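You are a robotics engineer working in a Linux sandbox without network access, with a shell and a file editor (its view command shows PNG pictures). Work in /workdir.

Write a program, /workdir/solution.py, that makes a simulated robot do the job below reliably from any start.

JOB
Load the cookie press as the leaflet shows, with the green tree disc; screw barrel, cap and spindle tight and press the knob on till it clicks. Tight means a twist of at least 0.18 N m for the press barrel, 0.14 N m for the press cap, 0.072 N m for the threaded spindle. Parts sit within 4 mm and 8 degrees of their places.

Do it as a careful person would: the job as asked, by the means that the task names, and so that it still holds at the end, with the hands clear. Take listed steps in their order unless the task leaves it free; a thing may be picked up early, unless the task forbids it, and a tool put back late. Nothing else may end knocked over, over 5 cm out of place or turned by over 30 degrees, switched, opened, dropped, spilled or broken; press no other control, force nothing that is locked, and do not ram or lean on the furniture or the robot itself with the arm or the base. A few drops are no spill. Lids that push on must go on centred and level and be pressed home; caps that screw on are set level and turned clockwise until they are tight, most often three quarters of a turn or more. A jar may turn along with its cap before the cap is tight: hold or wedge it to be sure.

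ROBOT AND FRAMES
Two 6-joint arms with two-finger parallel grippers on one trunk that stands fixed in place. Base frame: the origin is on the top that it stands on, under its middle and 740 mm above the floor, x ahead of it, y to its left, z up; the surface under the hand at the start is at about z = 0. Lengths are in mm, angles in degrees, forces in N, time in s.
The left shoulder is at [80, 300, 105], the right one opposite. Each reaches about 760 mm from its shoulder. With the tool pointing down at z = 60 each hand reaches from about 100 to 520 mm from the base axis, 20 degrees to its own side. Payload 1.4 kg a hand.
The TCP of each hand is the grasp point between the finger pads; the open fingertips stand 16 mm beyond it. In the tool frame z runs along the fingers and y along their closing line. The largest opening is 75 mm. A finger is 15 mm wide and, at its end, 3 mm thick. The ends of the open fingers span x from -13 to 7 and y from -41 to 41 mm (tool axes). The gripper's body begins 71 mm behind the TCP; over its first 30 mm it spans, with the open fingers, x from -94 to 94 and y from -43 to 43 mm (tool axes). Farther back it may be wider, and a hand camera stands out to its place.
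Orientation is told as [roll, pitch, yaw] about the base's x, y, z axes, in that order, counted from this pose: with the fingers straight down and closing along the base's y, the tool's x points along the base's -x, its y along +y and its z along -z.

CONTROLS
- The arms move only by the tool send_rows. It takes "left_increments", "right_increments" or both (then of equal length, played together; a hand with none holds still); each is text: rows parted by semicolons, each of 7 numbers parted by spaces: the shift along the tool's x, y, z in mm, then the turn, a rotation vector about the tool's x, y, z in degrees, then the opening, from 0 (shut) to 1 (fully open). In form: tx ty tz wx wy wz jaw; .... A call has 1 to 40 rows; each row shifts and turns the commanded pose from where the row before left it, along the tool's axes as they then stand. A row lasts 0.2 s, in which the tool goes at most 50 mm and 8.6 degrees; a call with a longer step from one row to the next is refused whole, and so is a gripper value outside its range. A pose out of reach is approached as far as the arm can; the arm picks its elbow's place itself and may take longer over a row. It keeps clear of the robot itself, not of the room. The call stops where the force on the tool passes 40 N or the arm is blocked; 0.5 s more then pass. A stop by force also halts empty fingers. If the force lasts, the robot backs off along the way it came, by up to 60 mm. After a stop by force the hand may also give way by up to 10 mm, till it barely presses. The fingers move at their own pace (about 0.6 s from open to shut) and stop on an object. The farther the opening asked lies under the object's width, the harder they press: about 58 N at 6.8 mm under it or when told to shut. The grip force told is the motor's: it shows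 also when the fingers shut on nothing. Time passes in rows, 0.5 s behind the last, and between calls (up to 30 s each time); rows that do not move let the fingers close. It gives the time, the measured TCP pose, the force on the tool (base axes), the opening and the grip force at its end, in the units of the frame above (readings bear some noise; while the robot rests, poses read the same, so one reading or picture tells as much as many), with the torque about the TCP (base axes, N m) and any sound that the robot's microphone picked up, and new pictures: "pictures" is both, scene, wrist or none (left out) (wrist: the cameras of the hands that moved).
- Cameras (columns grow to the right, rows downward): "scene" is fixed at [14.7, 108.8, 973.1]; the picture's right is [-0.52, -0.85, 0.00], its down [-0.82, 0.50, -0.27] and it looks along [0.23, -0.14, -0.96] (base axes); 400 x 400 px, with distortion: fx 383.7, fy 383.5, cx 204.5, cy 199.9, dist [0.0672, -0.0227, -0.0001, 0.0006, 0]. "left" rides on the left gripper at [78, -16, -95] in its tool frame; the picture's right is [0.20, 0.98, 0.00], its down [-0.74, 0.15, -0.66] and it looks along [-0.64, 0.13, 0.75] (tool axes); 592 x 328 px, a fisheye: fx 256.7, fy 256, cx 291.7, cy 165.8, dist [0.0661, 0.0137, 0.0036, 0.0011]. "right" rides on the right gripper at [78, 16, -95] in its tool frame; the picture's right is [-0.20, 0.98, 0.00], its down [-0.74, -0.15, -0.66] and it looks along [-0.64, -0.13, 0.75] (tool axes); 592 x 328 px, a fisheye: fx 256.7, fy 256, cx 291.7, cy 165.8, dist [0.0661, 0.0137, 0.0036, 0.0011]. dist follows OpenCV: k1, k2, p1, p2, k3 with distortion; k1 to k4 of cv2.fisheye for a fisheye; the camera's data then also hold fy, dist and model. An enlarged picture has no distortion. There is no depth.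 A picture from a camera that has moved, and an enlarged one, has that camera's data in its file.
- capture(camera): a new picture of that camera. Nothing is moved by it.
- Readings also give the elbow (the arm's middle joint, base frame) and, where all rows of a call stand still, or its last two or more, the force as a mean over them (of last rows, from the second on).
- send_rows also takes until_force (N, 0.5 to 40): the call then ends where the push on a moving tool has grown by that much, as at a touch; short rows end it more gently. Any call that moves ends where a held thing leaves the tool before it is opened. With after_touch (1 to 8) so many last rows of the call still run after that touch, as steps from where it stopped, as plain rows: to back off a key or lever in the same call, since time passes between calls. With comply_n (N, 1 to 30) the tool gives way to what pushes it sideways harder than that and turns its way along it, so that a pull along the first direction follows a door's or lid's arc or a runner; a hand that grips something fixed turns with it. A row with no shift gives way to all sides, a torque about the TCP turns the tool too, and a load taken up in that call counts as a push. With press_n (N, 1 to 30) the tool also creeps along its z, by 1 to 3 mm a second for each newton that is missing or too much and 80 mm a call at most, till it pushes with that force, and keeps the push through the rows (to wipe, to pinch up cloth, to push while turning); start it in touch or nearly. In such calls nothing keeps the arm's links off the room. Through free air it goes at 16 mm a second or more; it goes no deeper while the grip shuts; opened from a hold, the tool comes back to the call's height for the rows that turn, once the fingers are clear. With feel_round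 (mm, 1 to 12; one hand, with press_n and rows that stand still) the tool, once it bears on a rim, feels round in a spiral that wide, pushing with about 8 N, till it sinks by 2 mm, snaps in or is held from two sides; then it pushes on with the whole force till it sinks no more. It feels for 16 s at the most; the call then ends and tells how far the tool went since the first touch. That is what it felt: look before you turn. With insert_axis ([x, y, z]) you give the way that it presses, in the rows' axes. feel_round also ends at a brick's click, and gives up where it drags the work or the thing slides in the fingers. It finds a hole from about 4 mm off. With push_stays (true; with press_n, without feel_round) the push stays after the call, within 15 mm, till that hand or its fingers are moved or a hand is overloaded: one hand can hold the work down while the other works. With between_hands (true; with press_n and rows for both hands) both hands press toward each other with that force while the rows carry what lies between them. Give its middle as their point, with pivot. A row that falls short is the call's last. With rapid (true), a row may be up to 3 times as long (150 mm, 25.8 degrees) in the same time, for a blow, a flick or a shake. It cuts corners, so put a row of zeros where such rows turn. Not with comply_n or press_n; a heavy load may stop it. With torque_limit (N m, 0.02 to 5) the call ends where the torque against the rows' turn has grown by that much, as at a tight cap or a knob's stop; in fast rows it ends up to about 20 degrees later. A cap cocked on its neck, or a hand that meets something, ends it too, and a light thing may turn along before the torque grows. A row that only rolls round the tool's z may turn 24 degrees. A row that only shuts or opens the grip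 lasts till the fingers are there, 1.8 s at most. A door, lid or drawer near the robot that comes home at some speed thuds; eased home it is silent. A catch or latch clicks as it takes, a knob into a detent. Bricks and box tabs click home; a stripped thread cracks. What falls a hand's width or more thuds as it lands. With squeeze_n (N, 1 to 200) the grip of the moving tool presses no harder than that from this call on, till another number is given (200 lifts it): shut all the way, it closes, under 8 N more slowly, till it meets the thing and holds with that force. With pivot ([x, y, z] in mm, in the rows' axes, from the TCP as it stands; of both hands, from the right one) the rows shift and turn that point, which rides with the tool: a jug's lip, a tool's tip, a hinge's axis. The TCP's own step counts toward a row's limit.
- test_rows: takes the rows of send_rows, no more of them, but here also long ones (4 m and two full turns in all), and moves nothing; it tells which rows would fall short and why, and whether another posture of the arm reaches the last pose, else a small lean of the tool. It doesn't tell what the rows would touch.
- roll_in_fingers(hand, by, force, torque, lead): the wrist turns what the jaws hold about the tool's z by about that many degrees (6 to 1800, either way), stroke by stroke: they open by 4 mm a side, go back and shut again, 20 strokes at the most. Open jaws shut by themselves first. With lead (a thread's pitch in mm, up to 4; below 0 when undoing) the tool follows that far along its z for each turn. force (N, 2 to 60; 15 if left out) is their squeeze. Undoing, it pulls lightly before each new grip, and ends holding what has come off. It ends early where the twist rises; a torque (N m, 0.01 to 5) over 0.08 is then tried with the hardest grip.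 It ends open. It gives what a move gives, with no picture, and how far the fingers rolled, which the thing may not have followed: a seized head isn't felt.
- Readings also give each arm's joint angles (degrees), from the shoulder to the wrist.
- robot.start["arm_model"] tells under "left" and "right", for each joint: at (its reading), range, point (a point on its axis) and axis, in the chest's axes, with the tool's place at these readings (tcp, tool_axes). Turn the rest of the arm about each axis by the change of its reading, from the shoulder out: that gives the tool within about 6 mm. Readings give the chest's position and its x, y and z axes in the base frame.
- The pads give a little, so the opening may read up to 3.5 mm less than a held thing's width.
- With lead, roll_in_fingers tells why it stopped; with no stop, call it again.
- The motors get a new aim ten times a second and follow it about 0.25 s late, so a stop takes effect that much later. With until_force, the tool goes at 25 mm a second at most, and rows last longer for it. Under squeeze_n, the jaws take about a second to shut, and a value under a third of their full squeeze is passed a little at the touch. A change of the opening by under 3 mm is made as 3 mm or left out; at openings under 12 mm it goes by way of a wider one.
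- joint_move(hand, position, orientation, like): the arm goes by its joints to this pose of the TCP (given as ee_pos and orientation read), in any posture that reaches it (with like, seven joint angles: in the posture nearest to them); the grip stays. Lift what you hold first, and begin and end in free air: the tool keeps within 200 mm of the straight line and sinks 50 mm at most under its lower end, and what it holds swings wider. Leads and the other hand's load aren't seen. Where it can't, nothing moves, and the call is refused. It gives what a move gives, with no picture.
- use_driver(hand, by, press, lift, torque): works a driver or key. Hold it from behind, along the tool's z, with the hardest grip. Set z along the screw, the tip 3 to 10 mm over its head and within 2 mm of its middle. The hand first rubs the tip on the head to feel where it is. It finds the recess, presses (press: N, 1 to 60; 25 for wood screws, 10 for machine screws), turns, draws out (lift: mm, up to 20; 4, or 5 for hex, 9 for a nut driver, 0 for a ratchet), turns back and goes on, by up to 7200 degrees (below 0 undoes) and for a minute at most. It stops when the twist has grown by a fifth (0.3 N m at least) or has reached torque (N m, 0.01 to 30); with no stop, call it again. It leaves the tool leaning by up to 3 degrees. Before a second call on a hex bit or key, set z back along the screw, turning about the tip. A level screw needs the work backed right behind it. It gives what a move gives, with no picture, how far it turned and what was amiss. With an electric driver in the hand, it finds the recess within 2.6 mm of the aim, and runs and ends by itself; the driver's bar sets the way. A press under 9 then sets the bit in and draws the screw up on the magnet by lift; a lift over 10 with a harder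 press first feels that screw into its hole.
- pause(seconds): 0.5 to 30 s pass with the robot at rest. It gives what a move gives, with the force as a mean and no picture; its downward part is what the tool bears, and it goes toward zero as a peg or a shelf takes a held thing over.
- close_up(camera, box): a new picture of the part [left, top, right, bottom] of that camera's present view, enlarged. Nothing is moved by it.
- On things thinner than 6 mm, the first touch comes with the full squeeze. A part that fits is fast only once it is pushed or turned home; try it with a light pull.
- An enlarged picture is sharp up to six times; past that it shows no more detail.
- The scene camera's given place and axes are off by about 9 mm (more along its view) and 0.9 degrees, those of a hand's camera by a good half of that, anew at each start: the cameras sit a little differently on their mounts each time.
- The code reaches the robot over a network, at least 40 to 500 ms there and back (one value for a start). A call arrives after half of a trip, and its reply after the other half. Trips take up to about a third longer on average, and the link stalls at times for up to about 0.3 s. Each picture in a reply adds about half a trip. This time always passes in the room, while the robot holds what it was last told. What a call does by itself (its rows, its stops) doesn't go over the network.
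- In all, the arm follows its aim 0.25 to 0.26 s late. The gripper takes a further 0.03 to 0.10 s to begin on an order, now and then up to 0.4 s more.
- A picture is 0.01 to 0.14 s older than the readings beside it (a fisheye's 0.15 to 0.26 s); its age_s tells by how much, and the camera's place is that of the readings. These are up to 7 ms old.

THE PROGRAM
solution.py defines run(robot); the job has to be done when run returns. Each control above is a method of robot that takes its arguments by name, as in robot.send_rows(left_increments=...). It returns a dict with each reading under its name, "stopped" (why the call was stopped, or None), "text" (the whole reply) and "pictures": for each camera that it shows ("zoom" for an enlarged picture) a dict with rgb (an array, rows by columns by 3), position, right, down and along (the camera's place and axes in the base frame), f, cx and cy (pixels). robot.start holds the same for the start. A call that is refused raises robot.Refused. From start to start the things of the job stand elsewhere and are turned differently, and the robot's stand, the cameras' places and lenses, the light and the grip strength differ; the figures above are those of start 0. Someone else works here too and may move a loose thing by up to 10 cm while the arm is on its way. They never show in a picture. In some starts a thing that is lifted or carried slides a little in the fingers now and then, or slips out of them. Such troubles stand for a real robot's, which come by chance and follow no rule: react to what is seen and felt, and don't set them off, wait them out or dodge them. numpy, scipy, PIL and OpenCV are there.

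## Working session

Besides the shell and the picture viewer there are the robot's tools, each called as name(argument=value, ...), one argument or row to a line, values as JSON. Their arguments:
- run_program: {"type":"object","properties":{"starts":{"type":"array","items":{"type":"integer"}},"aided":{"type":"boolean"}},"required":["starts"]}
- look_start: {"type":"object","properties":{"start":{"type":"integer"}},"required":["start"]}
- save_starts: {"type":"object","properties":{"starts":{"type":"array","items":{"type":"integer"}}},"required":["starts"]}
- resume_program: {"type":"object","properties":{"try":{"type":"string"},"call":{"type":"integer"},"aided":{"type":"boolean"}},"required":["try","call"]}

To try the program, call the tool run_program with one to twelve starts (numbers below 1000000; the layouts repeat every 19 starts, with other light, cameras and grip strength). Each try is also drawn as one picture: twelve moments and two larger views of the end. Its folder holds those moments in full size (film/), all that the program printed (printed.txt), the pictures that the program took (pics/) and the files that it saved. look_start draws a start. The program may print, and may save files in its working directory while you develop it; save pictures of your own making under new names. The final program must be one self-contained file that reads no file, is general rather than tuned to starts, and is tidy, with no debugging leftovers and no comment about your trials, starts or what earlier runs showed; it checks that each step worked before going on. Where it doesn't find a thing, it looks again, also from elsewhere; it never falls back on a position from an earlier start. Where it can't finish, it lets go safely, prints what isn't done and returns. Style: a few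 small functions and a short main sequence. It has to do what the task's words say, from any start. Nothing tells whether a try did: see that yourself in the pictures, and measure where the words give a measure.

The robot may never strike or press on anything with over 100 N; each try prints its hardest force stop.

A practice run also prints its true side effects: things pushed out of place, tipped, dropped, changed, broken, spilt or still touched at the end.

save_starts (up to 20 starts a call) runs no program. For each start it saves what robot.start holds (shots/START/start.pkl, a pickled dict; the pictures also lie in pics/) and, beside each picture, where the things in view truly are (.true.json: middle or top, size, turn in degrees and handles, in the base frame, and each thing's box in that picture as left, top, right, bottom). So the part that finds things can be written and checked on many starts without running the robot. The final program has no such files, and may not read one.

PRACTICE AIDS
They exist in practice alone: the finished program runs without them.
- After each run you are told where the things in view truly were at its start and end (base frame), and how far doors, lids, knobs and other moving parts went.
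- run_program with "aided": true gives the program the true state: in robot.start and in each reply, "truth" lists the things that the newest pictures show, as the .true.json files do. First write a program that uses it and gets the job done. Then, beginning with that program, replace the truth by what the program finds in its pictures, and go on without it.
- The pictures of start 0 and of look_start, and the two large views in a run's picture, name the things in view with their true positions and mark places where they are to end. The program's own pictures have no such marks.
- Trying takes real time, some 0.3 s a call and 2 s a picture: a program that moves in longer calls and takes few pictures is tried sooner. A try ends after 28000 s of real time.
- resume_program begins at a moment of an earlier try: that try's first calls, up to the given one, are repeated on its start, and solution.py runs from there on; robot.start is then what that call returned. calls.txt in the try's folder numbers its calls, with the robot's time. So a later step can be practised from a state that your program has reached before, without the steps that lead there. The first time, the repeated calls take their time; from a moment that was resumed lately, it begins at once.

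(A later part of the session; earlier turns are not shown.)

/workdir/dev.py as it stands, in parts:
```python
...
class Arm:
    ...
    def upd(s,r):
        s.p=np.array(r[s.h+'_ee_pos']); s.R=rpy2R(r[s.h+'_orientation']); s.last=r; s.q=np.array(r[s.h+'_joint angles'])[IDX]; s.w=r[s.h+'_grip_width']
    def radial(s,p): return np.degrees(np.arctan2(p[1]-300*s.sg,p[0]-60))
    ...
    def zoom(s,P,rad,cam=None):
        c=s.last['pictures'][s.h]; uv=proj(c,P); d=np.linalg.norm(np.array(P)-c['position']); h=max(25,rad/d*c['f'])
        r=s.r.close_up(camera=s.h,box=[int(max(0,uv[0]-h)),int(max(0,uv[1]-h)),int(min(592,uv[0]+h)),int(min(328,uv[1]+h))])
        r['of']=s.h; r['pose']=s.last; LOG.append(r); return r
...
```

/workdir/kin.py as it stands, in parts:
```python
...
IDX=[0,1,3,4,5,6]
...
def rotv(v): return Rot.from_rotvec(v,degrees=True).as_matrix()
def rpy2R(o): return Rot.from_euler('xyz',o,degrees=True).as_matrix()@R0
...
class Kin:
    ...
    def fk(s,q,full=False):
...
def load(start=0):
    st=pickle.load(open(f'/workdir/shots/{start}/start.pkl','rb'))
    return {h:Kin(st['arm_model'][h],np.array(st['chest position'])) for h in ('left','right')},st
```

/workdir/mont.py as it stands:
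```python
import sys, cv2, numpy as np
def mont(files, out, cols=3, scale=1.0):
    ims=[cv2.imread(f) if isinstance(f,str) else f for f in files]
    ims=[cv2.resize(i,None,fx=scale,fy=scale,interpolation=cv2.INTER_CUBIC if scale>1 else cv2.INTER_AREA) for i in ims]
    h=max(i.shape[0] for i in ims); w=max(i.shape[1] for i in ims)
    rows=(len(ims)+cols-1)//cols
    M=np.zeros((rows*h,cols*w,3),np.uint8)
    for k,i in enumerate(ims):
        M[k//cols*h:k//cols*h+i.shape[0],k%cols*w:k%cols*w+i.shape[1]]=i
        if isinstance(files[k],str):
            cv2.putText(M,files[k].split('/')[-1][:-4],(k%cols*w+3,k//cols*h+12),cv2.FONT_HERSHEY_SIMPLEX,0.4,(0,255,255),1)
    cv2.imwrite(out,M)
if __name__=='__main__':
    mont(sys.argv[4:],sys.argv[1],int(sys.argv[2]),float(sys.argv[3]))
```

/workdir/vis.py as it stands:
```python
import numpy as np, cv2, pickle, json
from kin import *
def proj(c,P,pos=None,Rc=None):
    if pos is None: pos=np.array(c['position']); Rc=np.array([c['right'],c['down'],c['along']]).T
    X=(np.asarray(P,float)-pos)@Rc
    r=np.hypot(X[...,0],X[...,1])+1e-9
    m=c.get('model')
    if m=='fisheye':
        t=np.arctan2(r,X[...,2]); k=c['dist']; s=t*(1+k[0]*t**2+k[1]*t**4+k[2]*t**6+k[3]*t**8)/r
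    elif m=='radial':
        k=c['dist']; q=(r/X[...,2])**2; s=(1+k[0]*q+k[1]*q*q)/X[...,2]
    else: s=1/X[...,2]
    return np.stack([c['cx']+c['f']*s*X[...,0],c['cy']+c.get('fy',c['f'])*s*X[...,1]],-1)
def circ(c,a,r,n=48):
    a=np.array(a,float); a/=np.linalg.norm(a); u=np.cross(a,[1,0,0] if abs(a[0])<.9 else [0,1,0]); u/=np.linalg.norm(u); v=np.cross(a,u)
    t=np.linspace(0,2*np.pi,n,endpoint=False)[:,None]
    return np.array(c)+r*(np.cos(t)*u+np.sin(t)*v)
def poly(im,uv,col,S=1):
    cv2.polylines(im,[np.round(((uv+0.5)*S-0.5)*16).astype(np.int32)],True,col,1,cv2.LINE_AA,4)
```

run_program(
  starts=[2,8,11],
)

```text
start 2: the program ran to its end; ended at 128 s after 56 calls; force stops 0; side effects: none; picture: runs/005_start2/film.png
truly, at the start (base frame, mm): press nose ring middle [235.0, -29.0, 11.0], turned -80.0 degrees; tree disc middle [235.0, 160.0, 23.0], turned -90.0 degrees; chilled dough log middle [335.0, 205.0, 47.0], turned -90.0 degrees; piston middle [186.0, -138.0, 19.0], turned 134.0 degrees; press barrel middle [351.0, 135.0, 32.0], turned 89.0 degrees; press cap middle [356.0, -181.0, 21.0], turned -130.0 degrees; threaded spindle middle [327.0, -247.0, 62.0], turned -89.0 degrees; press knob middle [245.0, -216.0, 18.0], turned -45.0 degrees; parts board middle [275.0, -198.0, 18.0], turned -89.0 degrees; star disc middle [235.0, 222.0, 23.0], turned -90.0 degrees; disc board middle [290.0, 160.0, 11.0], turned -90.0 degrees; cross disc middle [235.0, 98.0, 23.0], turned -90.0 degrees; leaflet middle [534.0, -17.0, 133.0], turned -94.0 degrees
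truly, at the end (base frame, mm): press nose ring middle [235.0, -29.0, 11.0], turned -80.0 degrees; tree disc middle [235.0, 160.0, 23.0], turned -90.0 degrees; chilled dough log middle [335.0, 205.0, 47.0], turned -90.0 degrees; piston middle [186.0, -138.0, 19.0], turned 134.0 degrees; press barrel middle [351.0, 135.0, 32.0], turned 89.0 degrees; press cap middle [356.0, -181.0, 21.0], turned -130.0 degrees; threaded spindle middle [327.0, -247.0, 62.0], turned -89.0 degrees; press knob middle [245.0, -216.0, 18.0], turned -45.0 degrees; star disc middle [235.0, 222.0, 23.0], turned -90.0 degrees; parts board middle [275.0, -198.0, 18.0], turned -89.0 degrees; disc board middle [290.0, 160.0, 11.0], turned -90.0 degrees; cross disc middle [235.0, 98.0, 23.0], turned -90.0 degrees; leaflet middle [534.0, -17.0, 133.0], turned -94.0 degrees
 [-2.   2.2 -0.2] [ 0.4  0.9 -0.6] F [-1.4, 7.4, -3.6] [0.02, 0.09, -0.08] w 0.0 39.9 None 85.1
left cmd [269.2 212.5 221.7] err [2.  0.6 2.1] [ 0.1 -0.5  0.6] F [-0.6, -0.9, -2.1] [0.0, -0.09, 0.11] w 0.0 40.3 None 87.5
left cmd [264.6  95.5 164.2] err [-0.1  2.   1.8] [0.4 0.2 0.8] F [0.2, -0.4, 2.5] [0.07, 0.04, 0.07] w 0.0 40.0 None 89.5
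left cmd [178.9 -21.3 152.6] err [-1.2 -2.2  2.3] [-0.4  0.3 -0.6] F [-2.6, 7.6, -3.1] [-0.05, 0.04, -0.02] w 0.0 40.2 None 91.3
left cmd [235.1  94.1 162.5] err [-1.7 -0.5  1.1] [0.1 1.  0.5] F [2.3, -3.4, 3.8] [0.0, 0.1, 0.06] w 0.0 40.0 None 93.1
left cmd [214.2 111.9 222. ] err [-1.  -2.1 -0.2] [-0.3  0.6 -0.7] F [1.3, -1.0, -2.7] [-0.08, 0.1, -0.04] w 0.0 40.6 None 94.9
left cmd [230.3 -29.8 153.7] err [2.2 4.6 1.6] [ 0.8 -0.5 -0.4] F [-2.2, 6.8, -5.1] [0.11, -0.05, -0.05] w 0.0 39.5 None 96.7
left cmd [196.3 121.9 190. ] err [-0.6  1.6 -1.3] [0.6 0.3 0.6] F [0.9, -2.0, 3.3] [0.11, 0.03, 0.06] w 0.0 40.1 None 98.7
left cmd [239.5  60.4 154.9] err [-3.6  0.4  0.9] [-0.3  0.7  0.1] F [0.1, -0.4, 2.8] [0.05, 0.11, -0.01] w 0.0 40.1 None 101.7
left cmd [263.1  25.8 170. ] err [ 1.9 -0.1  0.4] [ 0.3 -0.7 -0.5] F [-4.8, 5.4, -4.8] [0.03, -0.09, -0.02] w 0.0 40.0 None 104.5
left cmd [185.9  90.5 175.4] err [-1.6  0.7 -0. ] [0.2 0.9 0.4] F [0.9, -1.8, 2.5] [0.03, 0.11, 0.0] w 0.0 40.1 None 106.1
left cmd [276.4 185.6 224.3] err [ 0.6 -0.4 -0.6] [-0.2 -0.1 -0.4] F [-0.5, -0.8, -1.9] [-0.06, -0.01, -0.04] w 0.0 40.7 None 108.1
left cmd [274.2  50.1 172.1] err [-0.1  1.1  0. ] [ 0.7 -0.1  0. ] F [0.4, -1.1, 2.8] [0.16, 0.01, 0.0] w 0.0 40.2 None 110.0
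left cmd [205.7  64.6 159.3] err [ 0.6  1.5 -0.4] [0.5 0.3 0.9] F [1.0, -2.2, 0.9] [0.11, 0.03, 0.1] w 0.0 40.2 None 113.0
left cmd [260.  150.5 160.7] err [-2.2 -2.2 -0.4] [-0.5  0.2 -0.7] F [-3.3, 2.8, -3.2] [-0.12, 0.03, -0.08] w 0.0 39.7 None 116.6
left cmd [183.3  80.3 154.3] err [ 0.1  2.3 -0.2] [ 0.9 -0.1  0.6] F [2.3, -3.0, 2.4] [0.08, 0.01, 0.09] w 0.0 39.8 None 118.4
left cmd [244.6 163.1 157.1] err [-2.1 -2.8 -1.1] [-0.8  0.4  0.3] F [-2.3, 2.0, -3.2] [-0.12, 0.06, 0.06] w 0.0 39.7 None 121.0
left cmd [286.6 152.1 219.1] err [-2.1  2.8 -1.6] [ 1.1  0.3 -0.1] F [1.1, -0.9, -1.3] [0.12, 0.0, 0.0] w 0.0 39.4 None 124.2
left cmd [266.4  84.9 167.5] err [-2.5 -0.8 -0.5] [-0.4 -0.1 -0.4] F [-3.8, 4.4, -3.1] [-0.11, -0.02, -0.04] w 0.0 40.3 None 126.0
left cmd [280. 330. 165.] err [ 1.7 -0.1  0.9] [ 0.6 -0.5  1.3] F [5.3, 1.6, 1.9] [0.04, -0.04, 0.05] w 0.0 40.4 None 128.0

start 8: the program ran to its end; ended at 141 s after 56 calls; force stops 0; side effects: none; picture: runs/005_start8/film.png
truly, at the start (base frame, mm): press nose ring middle [229.0, -25.0, 11.0], turned -68.0 degrees; tree disc middle [235.0, 160.0, 23.0], turned -90.0 degrees; chilled dough log middle [335.0, 205.0, 47.0], turned -90.0 degrees; piston middle [215.0, -243.0, 19.0], turned 60.0 degrees; press barrel middle [361.0, 121.0, 31.0], turned 117.0 degrees; press cap middle [351.0, -101.0, 21.0], turned 106.0 degrees; threaded spindle middle [340.0, -250.0, 62.0], turned -90.0 degrees; press knob middle [396.0, -240.0, 16.0], turned 119.0 degrees; parts board middle [290.0, -200.0, 18.0], turned -90.0 degrees; star disc middle [235.0, 222.0, 23.0], turned -90.0 degrees; disc board middle [290.0, 160.0, 11.0], turned -90.0 degrees; cross disc middle [235.0, 98.0, 23.0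], turned -90.0 degrees; leaflet middle [545.0, -40.0, 133.0], turned -90.0 degrees
truly, at the end (base frame, mm): press nose ring middle [229.0, -25.0, 11.0], turned -68.0 degrees; tree disc middle [235.0, 160.0, 23.0], turned -90.0 degrees; chilled dough log middle [335.0, 205.0, 47.0], turned -90.0 degrees; piston middle [215.0, -243.0, 19.0], turned 60.0 degrees; press barrel middle [361.0, 121.0, 31.0], turned 117.0 degrees; press cap middle [351.0, -101.0, 21.0], turned 106.0 degrees; threaded spindle middle [340.0, -250.0, 62.0], turned -90.0 degrees; press knob middle [396.0, -240.0, 16.0], turned 119.0 degrees; star disc middle [235.0, 222.0, 23.0], turned -90.0 degrees; parts board middle [290.0, -200.0, 18.0], turned -90.0 degrees; disc board middle [290.0, 160.0, 11.0], turned -90.0 degrees; cross disc middle [235.0, 98.0, 23.0], turned -90.0 degrees; leaflet middle [545.0, -40.0, 133.0], turned -90.0 degrees
-3.1  1.4 -0.5] [ 0.4  0.8 -0.5] F [0.3, 1.0, 0.1] [0.08, 0.11, -0.07] w 0.0 39.6 None 93.7
left cmd [269.2 212.5 221.7] err [ 2.2 -0.5 -1. ] [-0.1 -0.5  0.7] F [-0.3, 0.5, -2.9] [-0.02, -0.07, 0.06] w 0.0 39.0 None 96.3
left cmd [264.6  95.5 164.2] err [-1.   1.7  0.1] [0.3 0.1 0.6] F [0.2, 0.3, 2.0] [0.09, 0.05, 0.1] w 0.0 39.1 None 98.5
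left cmd [178.9 -21.3 152.6] err [-1.3 -2.7 -1. ] [-0.5  0.1 -0.6] F [-1.2, 3.3, -0.5] [-0.05, 0.01, -0.1] w 0.0 39.4 None 100.5
left cmd [235.1  94.1 162.5] err [-3.  -2.1 -2.3] [0.2 0.6 0.1] F [1.4, -5.1, 3.5] [0.02, 0.11, 0.01] w 0.0 39.9 None 102.6
left cmd [214.2 111.9 222. ] err [ 0.2 -2.6 -2.1] [ 0.1  0.7 -0.5] F [0.8, -1.4, -4.1] [-0.06, 0.1, -0.06] w 0.0 39.0 None 104.6
left cmd [230.3 -29.8 153.7] err [ 2.6  2.8 -2.1] [ 0.8 -0.2 -0.4] F [-1.3, 3.3, -0.6] [0.07, -0.01, 0.01] w 0.0 38.9 None 106.7
left cmd [196.3 121.9 190. ] err [ 0.6  2.2 -0.1] [0.4 0.2 0.5] F [1.4, -2.7, 2.9] [0.06, 0.02, 0.08] w 0.0 39.1 None 108.9
left cmd [239.5  60.4 154.9] err [-1.8  2.1 -0.3] [-0.   0.8  0.1] F [0.4, 1.4, 2.0] [0.06, 0.11, 0.02] w 0.0 39.0 None 112.1
left cmd [263.1  25.8 170. ] err [ 1.3 -0.1  1.4] [ 0.1 -0.7 -0.3] F [-4.4, 6.2, -4.4] [-0.03, -0.09, -0.05] w 0.0 39.3 None 115.2
left cmd [185.9  90.5 175.4] err [-2.2 -2.1 -0.6] [0.3 0.8 0.2] F [3.1, -3.3, 3.4] [0.01, 0.11, 0.01] w 0.0 38.8 None 117.0
left cmd [276.4 185.6 224.3] err [ 1.4 -0.   1. ] [-0.2 -0.2 -0.5] F [-2.7, 3.4, -5.1] [-0.04, -0.06, -0.03] w 0.0 39.4 None 119.2
left cmd [274.2  50.1 172.1] err [-1.1  1.4  2. ] [ 0.7  0.1 -0.1] F [-0.4, 0.6, 2.5] [0.04, -0.01, 0.01] w 0.0 38.4 None 121.3
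left cmd [205.7  64.6 159.3] err [0.1 3.1 1.2] [0.4 0.2 0.5] F [2.2, -0.9, 3.4] [0.12, 0.04, 0.04] w 0.0 39.0 None 124.5
left cmd [260.  150.5 160.7] err [-0.7 -2.1  1.1] [-0.4  0.  -0.6] F [-2.8, 2.5, -2.5] [-0.07, 0.03, -0.04] w 0.0 38.9 None 128.4
left cmd [183.3  80.3 154.3] err [ 0.7  2.1 -0.7] [0.6 0.2 0.5] F [2.3, -4.1, 3.1] [0.07, 0.02, 0.06] w 0.0 39.5 None 130.4
left cmd [244.6 163.1 157.1] err [-1.3 -1.7 -0.6] [-0.8  0.1  0.5] F [-4.1, 3.2, -4.2] [-0.11, 0.0, 0.05] w 0.0 38.7 None 133.2
left cmd [286.6 152.1 219.1] err [ 0.3  3.2 -1.7] [ 0.7  0.4 -0.1] F [1.8, -1.7, 0.8] [0.11, 0.04, -0.02] w 0.0 38.4 None 136.7
left cmd [266.4  84.9 167.5] err [-0.2 -0.9  0.4] [-0.6 -0.1 -0.6] F [-4.0, 3.6, -4.9] [-0.06, -0.03, -0.06] w 0.0 39.4 None 138.8
left cmd [280. 330. 165.] err [2.  0.  1.5] [ 0.4 -0.5  1.5] F [3.2, 0.6, 2.3] [0.03, -0.05, 0.03] w 0.0 39.0 None 141.0

start 11: the program ran to its end; ended at 140 s after 56 calls; force stops 0; side effects: none; picture: runs/005_start11/film.png
truly, at the start (base frame, mm): press nose ring middle [231.0, 2.0, 11.0], turned -69.0 degrees; tree disc middle [235.0, 160.0, 23.0], turned -90.0 degrees; chilled dough log middle [346.0, 193.0, 47.0], turned 10.0 degrees; piston middle [268.0, -185.0, 19.0], turned 37.0 degrees; press barrel middle [398.0, 26.0, 24.0], turned -23.0 degrees; press cap middle [362.0, -121.0, 21.0], turned -22.0 degrees; threaded spindle middle [340.0, -250.0, 62.0], turned -90.0 degrees; press knob middle [240.0, -250.0, 18.0], turned -90.0 degrees; parts board middle [290.0, -200.0, 18.0], turned -90.0 degrees; star disc middle [235.0, 222.0, 23.0], turned -90.0 degrees; disc board middle [290.0, 160.0, 11.0], turned -90.0 degrees; leaflet middle [545.0, -93.0, 133.0], turned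 -85.0 degrees; cross disc middle [235.0, 98.0, 23.0], turned -90.0 degrees; brown carton left top flap middle [370.0, 460.0, -187.0], turned to 0.0 degrees (shut 90.0, open 0.0); brown carton left wall middle [285.0, 460.0, -187.0], turned to 2.0 degrees (shut 90.0, open 0.0)
truly, at the end (base frame, mm): press nose ring middle [231.0, 2.0, 11.0], turned -69.0 degrees; tree disc middle [235.0, 160.0, 23.0], turned -90.0 degrees; chilled dough log middle [346.0, 193.0, 47.0], turned 10.0 degrees; piston middle [268.0, -185.0, 19.0], turned 37.0 degrees; press barrel middle [398.0, 26.0, 24.0], turned -23.0 degrees; press cap middle [362.0, -121.0, 21.0], turned -22.0 degrees; threaded spindle middle [340.0, -250.0, 62.0], turned -90.0 degrees; press knob middle [240.0, -250.0, 18.0], turned -90.0 degrees; star disc middle [235.0, 222.0, 23.0], turned -90.0 degrees; parts board middle [290.0, -200.0, 18.0], turned -90.0 degrees; disc board middle [290.0, 160.0, 11.0], turned -90.0 degrees; cross disc middle [235.0, 98.0, 23.0], turned -90.0 degrees; leaflet middle [545.0, -93.0, 133.0], turned -85.0 degrees; brown carton left wall middle [285.0, 460.0, -187.0], turned to 2.0 degrees (shut 90.0, open 0.0); brown carton left top flap middle [370.0, 460.0, -187.0], turned to 0.0 degrees (shut 90.0, open 0.0)
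truly, parts that move: brown carton left top flap turns from 90 (shut) to 0 (open) degrees: 0 at the start, 0 to 0 on the way, 0 at the end; brown carton left wall turns from 90 (shut) to 0 (open) degrees: 2 at the start, 2 to 2 on the way, 2 at the end
1.5 -1. ] [ 0.2  0.8 -0.3] F [-1.1, 7.3, -3.7] [0.0, 0.13, -0.08] w 0.0 39.9 None 92.8
left cmd [269.2 212.5 221.7] err [ 2.8 -0.4  1.4] [-0.1 -0.7  0.7] F [2.0, -2.4, 2.9] [-0.02, -0.12, 0.05] w 0.0 40.0 None 95.5
left cmd [264.6  95.5 164.2] err [-0.4  1.3  1.6] [0.3 0.2 0.6] F [0.7, -0.4, 2.7] [0.09, 0.0, 0.04] w 0.0 40.2 None 97.7
left cmd [178.9 -21.3 152.6] err [1.8 0.1 1.3] [-0.7  0.1 -0.6] F [-2.6, 7.1, -4.2] [-0.04, 0.03, -0.05] w 0.0 39.7 None 99.7
left cmd [235.1  94.1 162.5] err [-2.7  0.5 -1.4] [-0.1  0.8  0.5] F [1.8, -5.2, 2.9] [-0.02, 0.1, 0.06] w 0.0 40.4 None 101.8
left cmd [214.2 111.9 222. ] err [ 1.2 -0.7 -1.5] [-0.4  0.7 -0.6] F [0.3, 0.0, -3.1] [-0.09, 0.08, -0.11] w 0.0 39.8 None 103.8
left cmd [230.3 -29.8 153.7] err [ 1.9  2.6 -0.5] [ 0.8 -0.4 -0.6] F [-2.3, 6.8, -2.8] [0.12, -0.03, -0.06] w 0.0 40.2 None 105.8
left cmd [196.3 121.9 190. ] err [-0.9  1.1 -1.2] [0.3 0.2 0.4] F [1.8, -2.3, 2.9] [0.06, 0.02, 0.07] w 0.0 40.5 None 108.2
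left cmd [239.5  60.4 154.9] err [-2.2  0.4 -0.9] [0.  0.8 0.1] F [-0.6, 0.9, 1.2] [0.04, 0.11, 0.01] w 0.0 40.4 None 111.5
left cmd [263.1  25.8 170. ] err [ 1.  -1.   1.6] [-0.1 -0.5 -0.2] F [-3.6, 5.5, -4.3] [0.01, -0.08, -0.02] w 0.0 40.3 None 114.5
left cmd [185.9  90.5 175.4] err [-0.9  0.3  0.8] [0.1 0.8 0.2] F [2.0, -3.9, 3.7] [0.02, 0.05, -0.03] w 0.0 39.7 None 116.3
left cmd [276.4 185.6 224.3] err [-0.1 -1.5  1.9] [-0.4 -0.4 -0.5] F [-2.5, 2.2, -4.0] [-0.02, -0.06, -0.05] w 0.0 39.4 None 118.6
left cmd [274.2  50.1 172.1] err [-1.2  2.8 -0.3] [ 0.8 -0.  -0.2] F [0.8, -1.7, 3.4] [0.11, -0.02, -0.03] w 0.0 40.1 None 120.6
left cmd [205.7  64.6 159.3] err [-0.6  2.7  0. ] [0.7 0.2 0.8] F [2.2, -2.4, 2.7] [0.08, 0.03, 0.07] w 0.0 40.1 None 123.8
left cmd [260.  150.5 160.7] err [-0.3 -1.1  0.7] [-0.3  0.1 -0.6] F [-3.2, 4.8, -3.7] [-0.07, 0.02, -0.07] w 0.0 40.0 None 127.7
left cmd [183.3  80.3 154.3] err [ 0.2  1.5 -0. ] [0.8 0.2 0.7] F [1.8, -4.5, 2.9] [0.06, -0.01, 0.1] w 0.0 40.2 None 129.7
left cmd [244.6 163.1 157.1] err [-0.8 -2.8  0.1] [-0.7  0.1  0.5] F [-3.5, 2.7, -3.1] [-0.11, 0.03, 0.01] w 0.0 40.4 None 132.5
left cmd [286.6 152.1 219.1] err [-0.3  2.3 -1. ] [ 0.7  0.2 -0.3] F [2.7, -1.3, 3.2] [0.13, 0.03, -0.01] w 0.0 39.8 None 135.9
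left cmd [266.4  84.9 167.5] err [-0.7  0.   1.2] [-0.6 -0.1 -0.6] F [-3.8, 2.7, -2.1] [-0.08, 0.0, -0.04] w 0.0 39.5 None 138.0
left cmd [280. 330. 165.] err [ 1.7 -0.2  0.2] [ 0.3 -0.4  1.6] F [4.2, 0.3, 2.5] [0.08, -0.07, 0.05] w 0.0 39.8 None 140.2
```

```bash
cd /workdir; ls runs; grep -c RESYNC runs/00[5-7]*/printed.txt
```

```text
002_start0
003_start0
004_start2
005_start11
005_start2
005_start8
runs/005_start11/printed.txt:0
runs/005_start2/printed.txt:0
runs/005_start8/printed.txt:0
```

```bash
cd /workdir
cat > ba.py <<'EOF'
from vis import *
import sys
from scipy.optimize import least_squares
from scipy.sparse import lil_matrix
np.set_printoptions(precision=2,suppress=True,linewidth=200)
def rays(c,uv):
    x=(uv-[c['cx'],c['cy']])/[c['f'],c['fy']]; r=np.linalg.norm(x,axis=1); t=r.copy(); k=c['dist']
    for _ in range(12): t=r/(1+k[0]*t**2+k[1]*t**4+k[2]*t**6+k[3]*t**8)
    return np.c_[x/r[:,None]*np.sin(t)[:,None],np.cos(t)]
def tracks(run):
    L=pickle.load(open(run+'/log.pkl','rb')); st=L[-1]
    V=[]
    sift=cv2.SIFT_create(contrastThreshold=0.015)
    for r in L[:-1]:
        for h,c in r.get('pictures',{}).items():
            g=cv2.cvtColor(c['rgb'],cv2.COLOR_RGB2GRAY); m=np.full(g.shape,255,np.uint8)
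            cv2.fillPoly(m,[np.array([[285,115],[440,328],[150,328]])],0)
            kp,de=sift.detectAndCompute(g,m); uv=np.array([k.pt for k in kp])-0.25
            V.append(dict(h=h,c=c,q=np.array(r[h+'_joint angles'])[IDX],p=np.array(r[h+'_ee_pos']),R=rpy2R(r[h+'_orientation']),uv=uv,de=de,ray=rays(c,uv),pos=np.array(c['position']),Rc=Rot.from_matrix(np.array([c['right'],c['down'],c['along']]).T).as_matrix(),F=r[h+'_force'],M=r[h+'_moment']))
    bf=cv2.BFMatcher(); par={}
    def find(a):
        while par.setdefault(a,a)!=a: a=par[a]
        return a
    for i in range(len(V)):
        for j in range(i):
            A,B=V[i],V[j]
            ms=[m for m,n in bf.knnMatch(A['de'],B['de'],k=2) if m.distance<0.7*n.distance]
            if len(ms)<20: continue
            a=np.array([m.queryIdx for m in ms]); b=np.array([m.trainIdx for m in ms])
            ra,rb=A['ray'][a],B['ray'][b]
            E,inl=cv2.findEssentialMat(ra[:,:2]/ra[:,2:],rb[:,:2]/rb[:,2:],np.eye(3),cv2.RANSAC,0.999,0.004)
            if inl is None or inl.sum()<18: continue
            for x,y in zip(a[inl[:,0]>0],b[inl[:,0]>0]): par[find((i,x))]=find((j,y))
    T={}
    for k in list(par): T.setdefault(find(k),[]).append(k)
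    obs=[];X=[]
    for t in T.values():
        if len(t)<4 or len({i for i,_ in t})<len(t): continue
        D=np.array([V[i]['Rc']@V[i]['ray'][k] for i,k in t]); O=np.array([V[i]['pos'] for i,k in t])
        Mx=np.eye(3)-D[:,:,None]*D[:,None,:]; x=np.linalg.solve(Mx.sum(0)+1e-6*np.eye(3),np.einsum('nij,nj->i',Mx,O))
        d=x-O; n=np.linalg.norm(d,axis=1)
        if ((d*D).sum(1)/n).min()<np.cos(np.radians(7)) or n.max()>2500 or n.min()<100: continue
        for i,k in t: obs.append((i,len(X),*V[i]['ray'][k]))
        X.append(x)
    for v in V: del v['de']
    return V,np.array(obs),np.array(X),st
def ba(V,obs,X):
    vi=obs[:,0].astype(int); pi=obs[:,1].astype(int); ry=obs[:,2:]
    P=np.array([v['pos'] for v in V]); R=np.array([v['Rc'] for v in V]); P0=P.copy(); X=X.copy(); n=len(V)
    import scipy.sparse as sp, scipy.sparse.linalg as sl
    for it in range(30):
        d=X[pi]-P[vi]; L=np.linalg.norm(d,axis=1); u=d/L[:,None]; w=np.einsum('nij,nj->ni',R[vi],ry)
        e=(u-w)*256; en=np.linalg.norm(e,axis=1); s=max(0.5,8*0.7**it); W=1/np.sqrt(1+(en/s)**2)
        Jx=(np.eye(3)-u[:,:,None]*u[:,None,:])/L[:,None,None]*256
        Jr=np.cross(w[:,None,:],np.eye(3)[None]).transpose(0,2,1)*256
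        J=np.concatenate([-Jx,Jr,Jx],2)*W[:,None,None]
        cols=np.concatenate([vi[:,None]*6+np.arange(6),n*6+pi[:,None]*3+np.arange(3)],1)
        Js=sp.csr_matrix((J.ravel(),(np.repeat(np.arange(len(vi)*3),9),np.repeat(cols,3,0).ravel())),shape=(len(vi)*3,n*6+len(X)*3))
        pr=np.r_[np.tile([1e-3]*3+[1e-3]*3,n),np.full(len(X)*3,1e-5)]
        g=Js.T@(e*W[:,None]).ravel(); g[:n*6]+=1e-3*np.c_[P-P0,np.zeros((n,3))].ravel()
        dx=-sl.spsolve((Js.T@Js+sp.diags(pr)).tocsc(),g,permc_spec='MMD_AT_PLUS_A')
        c=dx[:n*6].reshape(n,6); P+=c[:,:3]; R=Rot.from_rotvec(c[:,3:]).as_matrix()@R; X+=dx[n*6:].reshape(-1,3)
    print('median px',np.median(en),'obs/view',np.bincount(vi,minlength=n))
    return P,R,X,np.bincount(vi,en<1,minlength=n)
if __name__=='__main__':
    for run in sys.argv[1:]:
        V,obs,X,st=tracks(run); print(len(X),len(obs))
        P,R,X,cnt=ba(V,obs,X)
        pickle.dump((V,P,R,X,cnt,st),open(run+'/ba.pkl','wb'))
EOF
time python3 ba.py runs/005_start2 runs/005_start8 runs/005_start11
```

```text
1838 14149
median px 0.234935858513727 obs/view [205 320 305 268 241 199 245 296 165 223 216 317 264 296 210 308 325 231 290 226 189 216 411 152 270 350 282 342 247 297 198 311 292 287 310 319 177 346 327 278 319 299 227 313 271 364 290 207 305
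 247 346 210]
1891 14556
median px 0.23428915357100422 obs/view [216 303 290 265 252 227 237 317 162 218 197 295 251 301 228 330 342 231 293 250 218 191 357 183 282 298 325 340 273 275 209 327 323 278 344 311 205 352 388 267 343 348 254 304 306 361 312 215 269
 250 395 248]
1504 11272
median px 0.24672485695213073 obs/view [158 227 237 176 183 206 161 268 138 228 175 219 183 209 162 268 278 228 271 175 160 158 283 140 207 237 221 332 107 238 118 252 194 273 261 192 145 201 279 224 238 317 147 182 273 321 301 181 252
 129 319 240]
real	6m49.691s
user	8m28.776s
sys	0m4.938s
```

```bash
cd /workdir; cat > errfit.py <<'EOF'
from vis import *
from scipy.optimize import least_squares
np.set_printoptions(precision=2,suppress=True,linewidth=200)
for run in ('runs/005_start2','runs/005_start8','runs/005_start11'):
    V,P,R,X,cnt,st=pickle.load(open(run+'/ba.pkl','rb'))
    K={h:Kin(st['arm_model'][h],np.array(st['chest position'])) for h in ('left','right')}
    for v in V:
        v['mp']=v['R'].T@(v['pos']-v['p']); v['mR']=v['R'].T@v['Rc']
        p,Rr,PP,AA=K[v['h']].fk(v['q'],True); v['PP']=PP; v['AA']=AA; v['fkerr']=np.linalg.norm(p-v['p'])
        # gravity torque proxy
        coms=[(1,0.5*(PP[1]+PP[2]),1.4),(2,0.5*(PP[2]+PP[3]),1.0),(3,PP[4],0.45),(4,PP[5],0.4),(5,p+Rr@[-40,0,-85],0.7)]
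        v['g']=np.array([sum(m*9.81e-3*np.cross(c-PP[j],[0,0,-1])@AA[j] for l,c,m in coms if l>=j) for j in range(6)])
    print(run,'fk vs read max',max(v['fkerr'] for v in V))
    for mode in ('none','mount','offs','offs+base','offs+sag','offs+sag+base'):
        def res(x):
            out=[]
            G=rotv(x[3:6]); 
            for i,v in enumerate(V):
                y=x[7:31] if v['h']=='left' else x[31:55]
                dq=y[6:12]*('offs' in mode)+y[12:18]*v['g']*('sag' in mode)
                w=np.radians(dq)@v['AA']; dp=np.radians(dq)@np.cross(v['AA'],v['pos']-v['PP'])
                if 'base' in mode: w=w+np.radians(y[21:24]); dp=dp+y[18:21]+np.cross(np.radians(y[21:24]),v['pos']-v['PP'][0])
                if mode!='none': w=w+v['R']@np.radians(y[3:6]); dp=dp+v['R']@y[:3]
                Pw=(1+x[6]/100)*G@(P[i]-[200,0,250])+[200,0,250]+x[:3]
                out.append(np.r_[Pw-v['pos']-dp,4*np.degrees(Rot.from_matrix(G@R[i]@v['Rc'].T).as_rotvec()-w)])
            return np.r_[np.ravel(out),0.05*x]
        s=least_squares(res,np.zeros(55),max_nfev=6); r=s.fun[:-55].reshape(-1,6)
        print(' ',mode,'rms mm',r[:,:3].std(0),'deg',r[:,3:].std(0)/4)
        if mode in('offs+sag','offs'):
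            for y in (s.x[7:31],s.x[31:55]): print('      mount',y[:6],'offs',y[6:12],'sag',y[12:18])
EOF
OMP_NUM_THREADS=1 python3 errfit.py
```

```text
runs/005_start2 fk vs read max 0.7879858053670833
  none rms mm [3.19 4.15 8.01] deg [0.7  0.63 1.21]
  mount rms mm [2.44 2.48 2.53] deg [0.53 0.53 0.35]
  offs rms mm [0.55 0.62 0.78] deg [0.23 0.2  0.27]
      mount [-1.85 -2.88 -8.12 -0.76  0.22 -1.49] offs [ 0.84 -0.01 -0.5  -0.18 -3.29  1.92] sag [ 0. -0. -0.  0.  0. -0.]
      mount [ 6.07  3.82 -2.6  -0.41 -0.44 -1.37] offs [-1.94 -0.28  0.47  3.21 -0.    0.21] sag [0. 0. 0. 0. 0. 0.]
  offs+base rms mm [0.47 0.46 0.42] deg [0.22 0.18 0.28]
  offs+sag rms mm [0.58 0.58 0.58] deg [0.16 0.15 0.27]
      mount [-1.44 -0.93 -5.91 -0.7   0.21 -0.65] offs [ 0.92 -0.5   0.9  -1.   -3.31  2.86] sag [ 0.    0.05 -0.11  0.6   1.27  8.15]
      mount [ 6.52  2.43 -0.97 -0.37 -0.49 -2.  ] offs [-1.86 -0.66  2.28  2.47 -0.02  0.96] sag [ 0.    0.06 -0.2   0.63  1.34  6.5 ]
  offs+sag+base rms mm [0.44 0.43 0.36] deg [0.15 0.15 0.27]
runs/005_start8 fk vs read max 0.5668588164020841
  none rms mm [3.6  4.11 2.37] deg [2.13 1.31 0.71]
  mount rms mm [1.95 1.65 1.68] deg [0.81 0.79 0.47]
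  offs rms mm [0.61 0.53 0.4 ] deg [0.22 0.19 0.26]
      mount [ 5.56  0.03 -6.42 -0.21 -0.08 -0.26] offs [ 1.26  0.67 -0.38  1.16  1.15 -0.12] sag [-0. -0.  0. -0. -0. -0.]
      mount [ 3.5  -0.43 -6.56 -0.05 -0.38 -0.31] offs [-1.31  0.17  0.86  2.45 -1.1  -1.35] sag [0. 0. 0. 0. 0. 0.]
  offs+base rms mm [0.49 0.48 0.37] deg [0.22 0.17 0.26]
  offs+sag rms mm [0.53 0.47 0.28] deg [0.15 0.14 0.25]
      mount [ 5.72 -0.7  -4.01 -0.19 -0.09 -0.68] offs [ 1.33  0.37 -0.44  0.58  1.06 -0.48] sag [ 0.    0.03  0.09  0.55  1.09 12.19]
      mount [ 3.75 -0.2  -4.79 -0.02 -0.43 -0.16] offs [-1.27 -0.19  1.65  2.02 -1.1  -1.38] sag [-0.    0.06 -0.07  0.55  1.43  9.13]
  offs+sag+base rms mm [0.45 0.44 0.28] deg [0.14 0.15 0.25]
runs/005_start11 fk vs read max 0.70004859140953
  none rms mm [6.75 2.48 5.1 ] deg [1.86 0.76 0.47]
  mount rms mm [2.63 2.3  2.88] deg [0.48 0.92 0.36]
  offs rms mm [0.48 0.42 0.53] deg [0.21 0.17 0.22]
      mount [-0.11  3.9   3.41 -0.79 -0.29  1.27] offs [ 1.73  0.14 -0.44 -0.72 -1.07  1.6 ] sag [-0. -0.  0. -0.  0. -0.]
      mount [-10.14  -2.26   5.1   -0.16  -0.18  -1.58] offs [-0.9  -0.42  0.53  3.76  3.17  0.94] sag [0. 0. 0. 0. 0. 0.]
  offs+base rms mm [0.44 0.42 0.42] deg [0.19 0.15 0.22]
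  offs+sag rms mm [0.46 0.39 0.43] deg [0.14 0.13 0.21]
      mount [-0.41  0.65  5.09 -0.76 -0.29 -0.31] offs [ 1.78 -0.12 -0.31 -1.13 -1.16  0.09] sag [-0.    0.03  0.04  0.34  0.86  9.07]
      mount [-9.94 -1.06  6.69 -0.14 -0.25 -0.98] offs [-0.88 -0.54  1.58  3.47  3.14  0.41] sag [-0.    0.03 -0.15  0.51  1.45 11.75]
  offs+sag+base rms mm [0.43 0.39 0.39] deg [0.13 0.13 0.2 ]
```

```bash
cd /workdir
cat > errfit2.py <<'EOF'
from vis import *
from scipy.optimize import least_squares
import matplotlib; matplotlib.use('Agg'); import matplotlib.pyplot as plt
np.set_printoptions(precision=2,suppress=True,linewidth=200)
fig,ax=plt.subplots(2,6,figsize=(18,6))
for run in ('runs/005_start2','runs/005_start8','runs/005_start11'):
    V,P,R,X,cnt,st=pickle.load(open(run+'/ba.pkl','rb'))
    K={h:Kin(st['arm_model'][h],np.array(st['chest position'])) for h in ('left','right')}
    prev=None
    for v in V:
        p,Rr,PP,AA=K[v['h']].fk(v['q'],True); v['PP']=PP; v['AA']=AA
        coms=[(1,0.5*(PP[1]+PP[2]),1.4),(2,0.5*(PP[2]+PP[3]),1.0),(3,PP[4],0.45),(4,PP[5],0.4),(5,p+Rr@[-40,0,-85],0.7)]
        v['g']=np.array([sum(m*9.81e-3*np.cross(c-PP[j],[0,0,-1])@AA[j] for l,c,m in coms if l>=j) for j in range(6)])
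        v['dq']=v['q']-(prev if prev is not None else v['q']); prev=v['q']
        v['J']=np.r_[np.radians(np.cross(AA,v['pos']-PP)).T,4*AA.T]
    def res(x):
        out=[]; G=rotv(x[3:6])
        for i,v in enumerate(V):
            y=x[7:19] if v['h']=='left' else x[19:31]
            Pw=(1+x[6]/100)*G@(P[i]-[200,0,250])+[200,0,250]+x[:3]
            e=np.r_[Pw-v['pos']-v['R']@y[:3],4*(Rot.from_matrix(G@R[i]@v['Rc'].T).as_rotvec(degrees=True)-v['R']@y[3:6])]
            out.append(np.linalg.solve(v['J'].T@v['J']+0.3*np.eye(6),v['J'].T@(e-v['J']@y[6:12])))
        return np.r_[np.ravel(out),0.01*x]
    s=least_squares(res,np.zeros(31),max_nfev=6); r=s.fun[:-31].reshape(-1,6); print(r.std(0))
    for j in range(6):
        ax[0,j].plot([v['g'][j] for v in V],r[:,j],'.'); ax[1,j].plot([v['dq'][j] for v in V],r[:,j],'.'); ax[0,j].set_title(f'j{j+1} vs gravity'); ax[1,j].set_title('vs last move')
plt.tight_layout(); plt.savefig('tmp/a.png',dpi=80)
EOF
OMP_NUM_THREADS=1 python3 errfit2.py
```

```text
Traceback (most recent call last):
  File "/workdir/errfit2.py", line 3, in <module>
    import matplotlib; matplotlib.use('Agg'); import matplotlib.pyplot as plt
    ^^^^^^^^^^^^^^^^^
ModuleNotFoundError: No module named 'matplotlib'
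```

View /workdir/tmp/a.png

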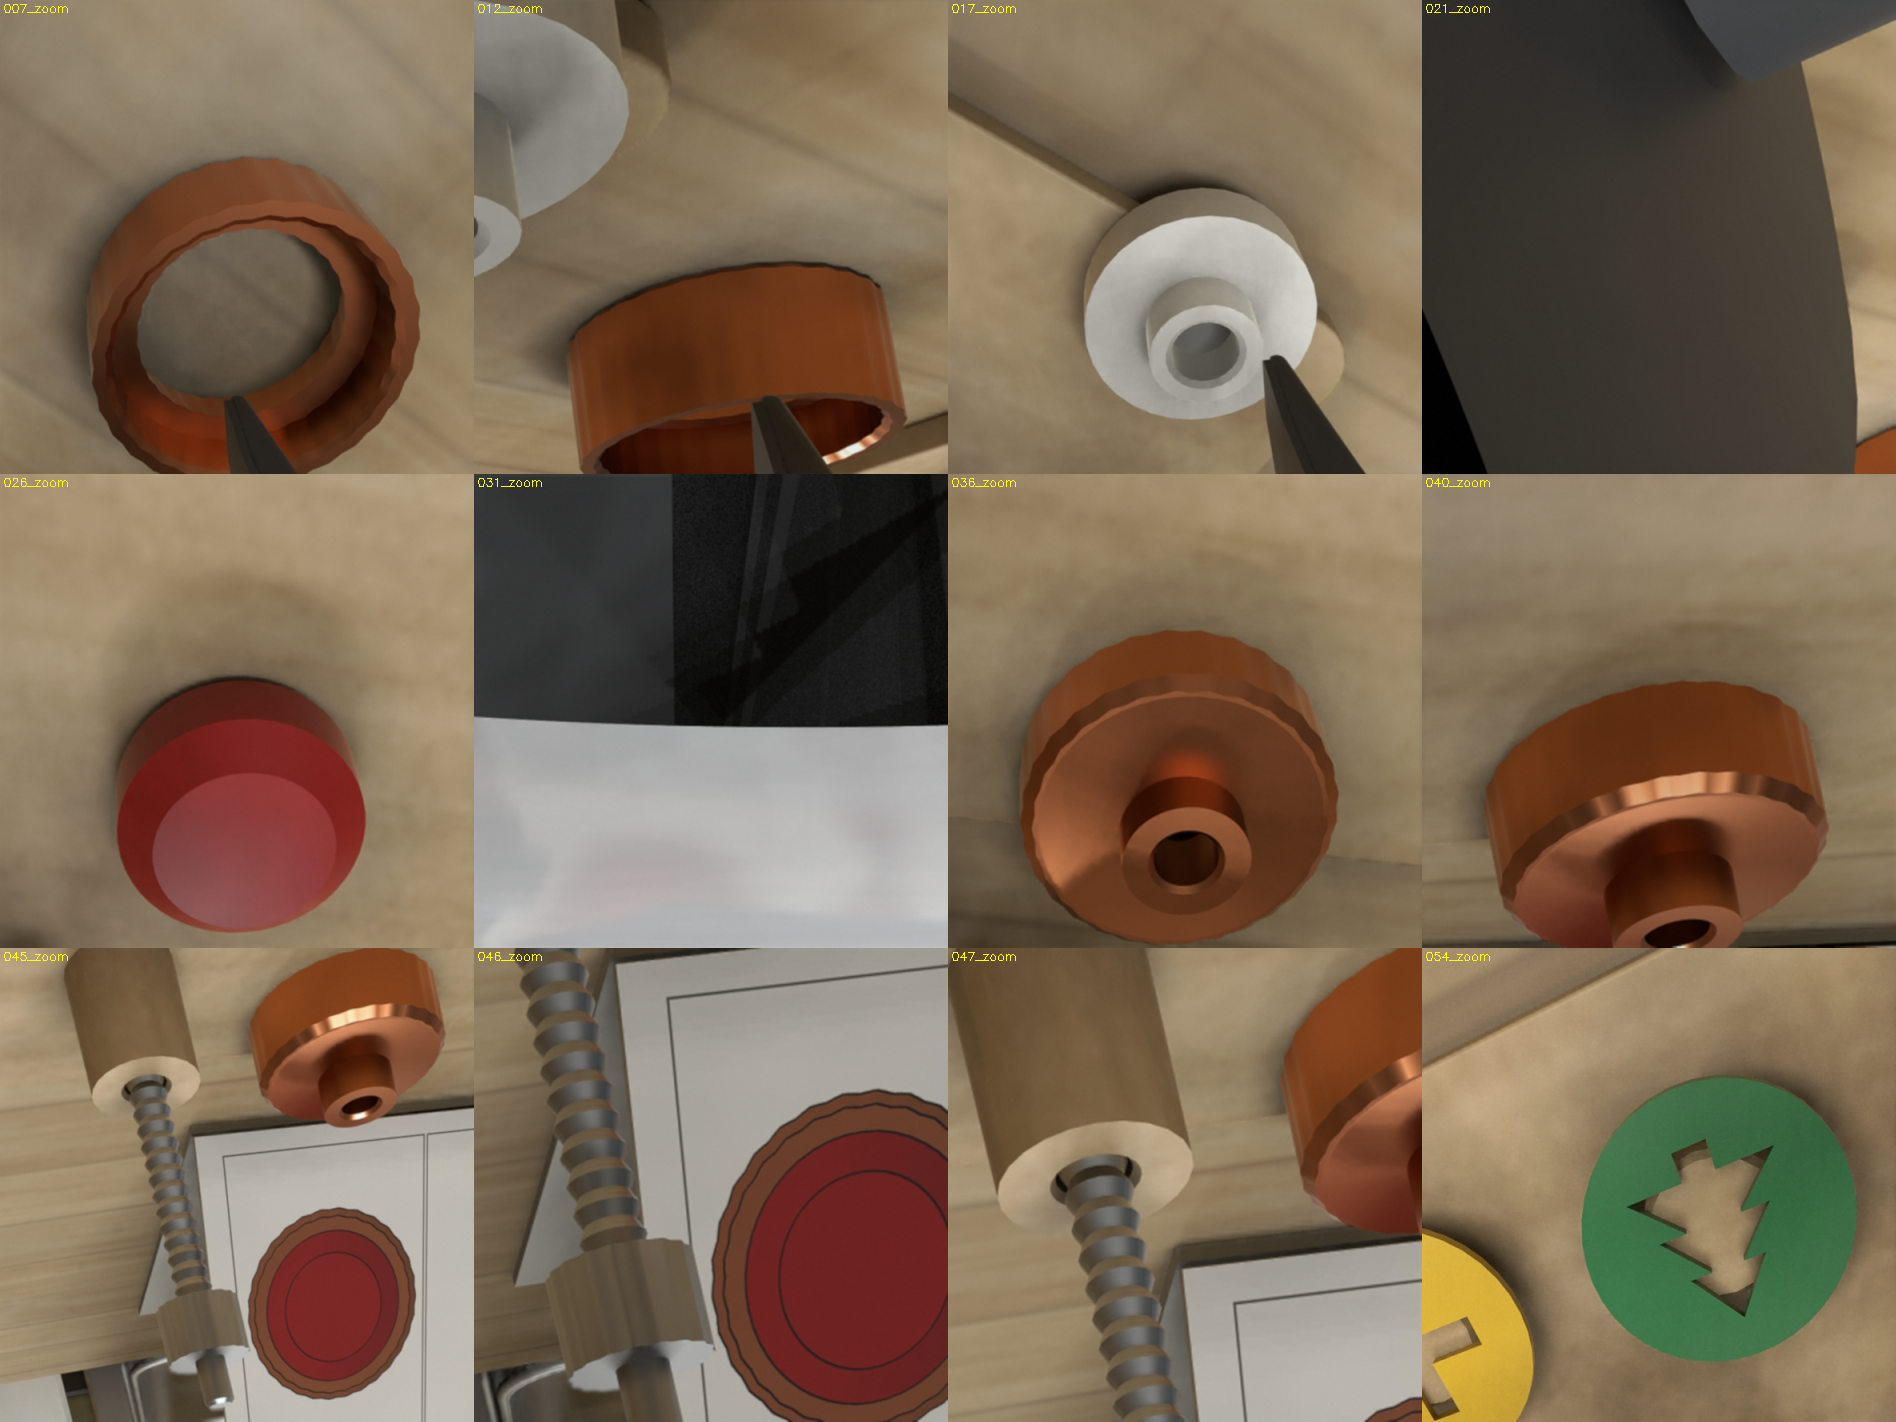

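```bash
cd /workdir; cat >> mont.py <<'EOF'
def scatter(series,title='',size=(250,220),ylim=None):
    im=np.full((size[1],size[0],3),255,np.uint8); A=np.concatenate([np.c_[x,y] for x,y in series]); lo=A.min(0); hi=A.max(0)+1e-6
    if ylim: lo[1],hi[1]=ylim
    f=lambda x,y:(int(10+(x-lo[0])/(hi[0]-lo[0])*(size[0]-20)),int(size[1]-10-(y-lo[1])/(hi[1]-lo[1])*(size[1]-30)))
    cv2.line(im,f(lo[0],0),f(hi[0],0),(200,200,200)); cv2.line(im,f(0,lo[1]),f(0,hi[1]),(200,200,200))
    for (x,y),c in zip(series,[(255,0,0),(0,150,0),(0,0,255),(0,0,0),(200,0,200),(0,150,200)]*3):
        for a,b in zip(x,y): cv2.circle(im,f(a,b),2,c,-1)
    cv2.putText(im,f'{title} x{lo[0]:.2f}..{hi[0]:.2f} y{lo[1]:.2f}..{hi[1]:.2f}',(2,12),0,0.35,(0,0,0)); return im
EOF
python3 - <<'EOF'
s=open('errfit2.py').read()
s=s.replace("import matplotlib; matplotlib.use('Agg'); import matplotlib.pyplot as plt","from mont import *").replace("fig,ax=plt.subplots(2,6,figsize=(18,6))","S=[[] for _ in range(12)]")
s=s[:s.index("        ax[0,j]")]+"""        S[j].append(([v['g'][j] for v in V],r[:,j])); S[6+j].append(([v['dq'][j] for v in V],r[:,j]))
mont([scatter(s,f'j{i%6+1} '+('grav' if i<6 else 'move'),ylim=(-.7,.7)) for i,s in enumerate(S)],'tmp/c.png',6)
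"""
open('errfit2.py','w').write(s)
EOF
OMP_NUM_THREADS=1 python3 errfit2.py
```

```text
[0.13 0.13 0.26 0.21 0.23 0.21]
[0.16 0.11 0.11 0.17 0.22 0.19]
[0.14 0.08 0.12 0.16 0.2  0.16]
```

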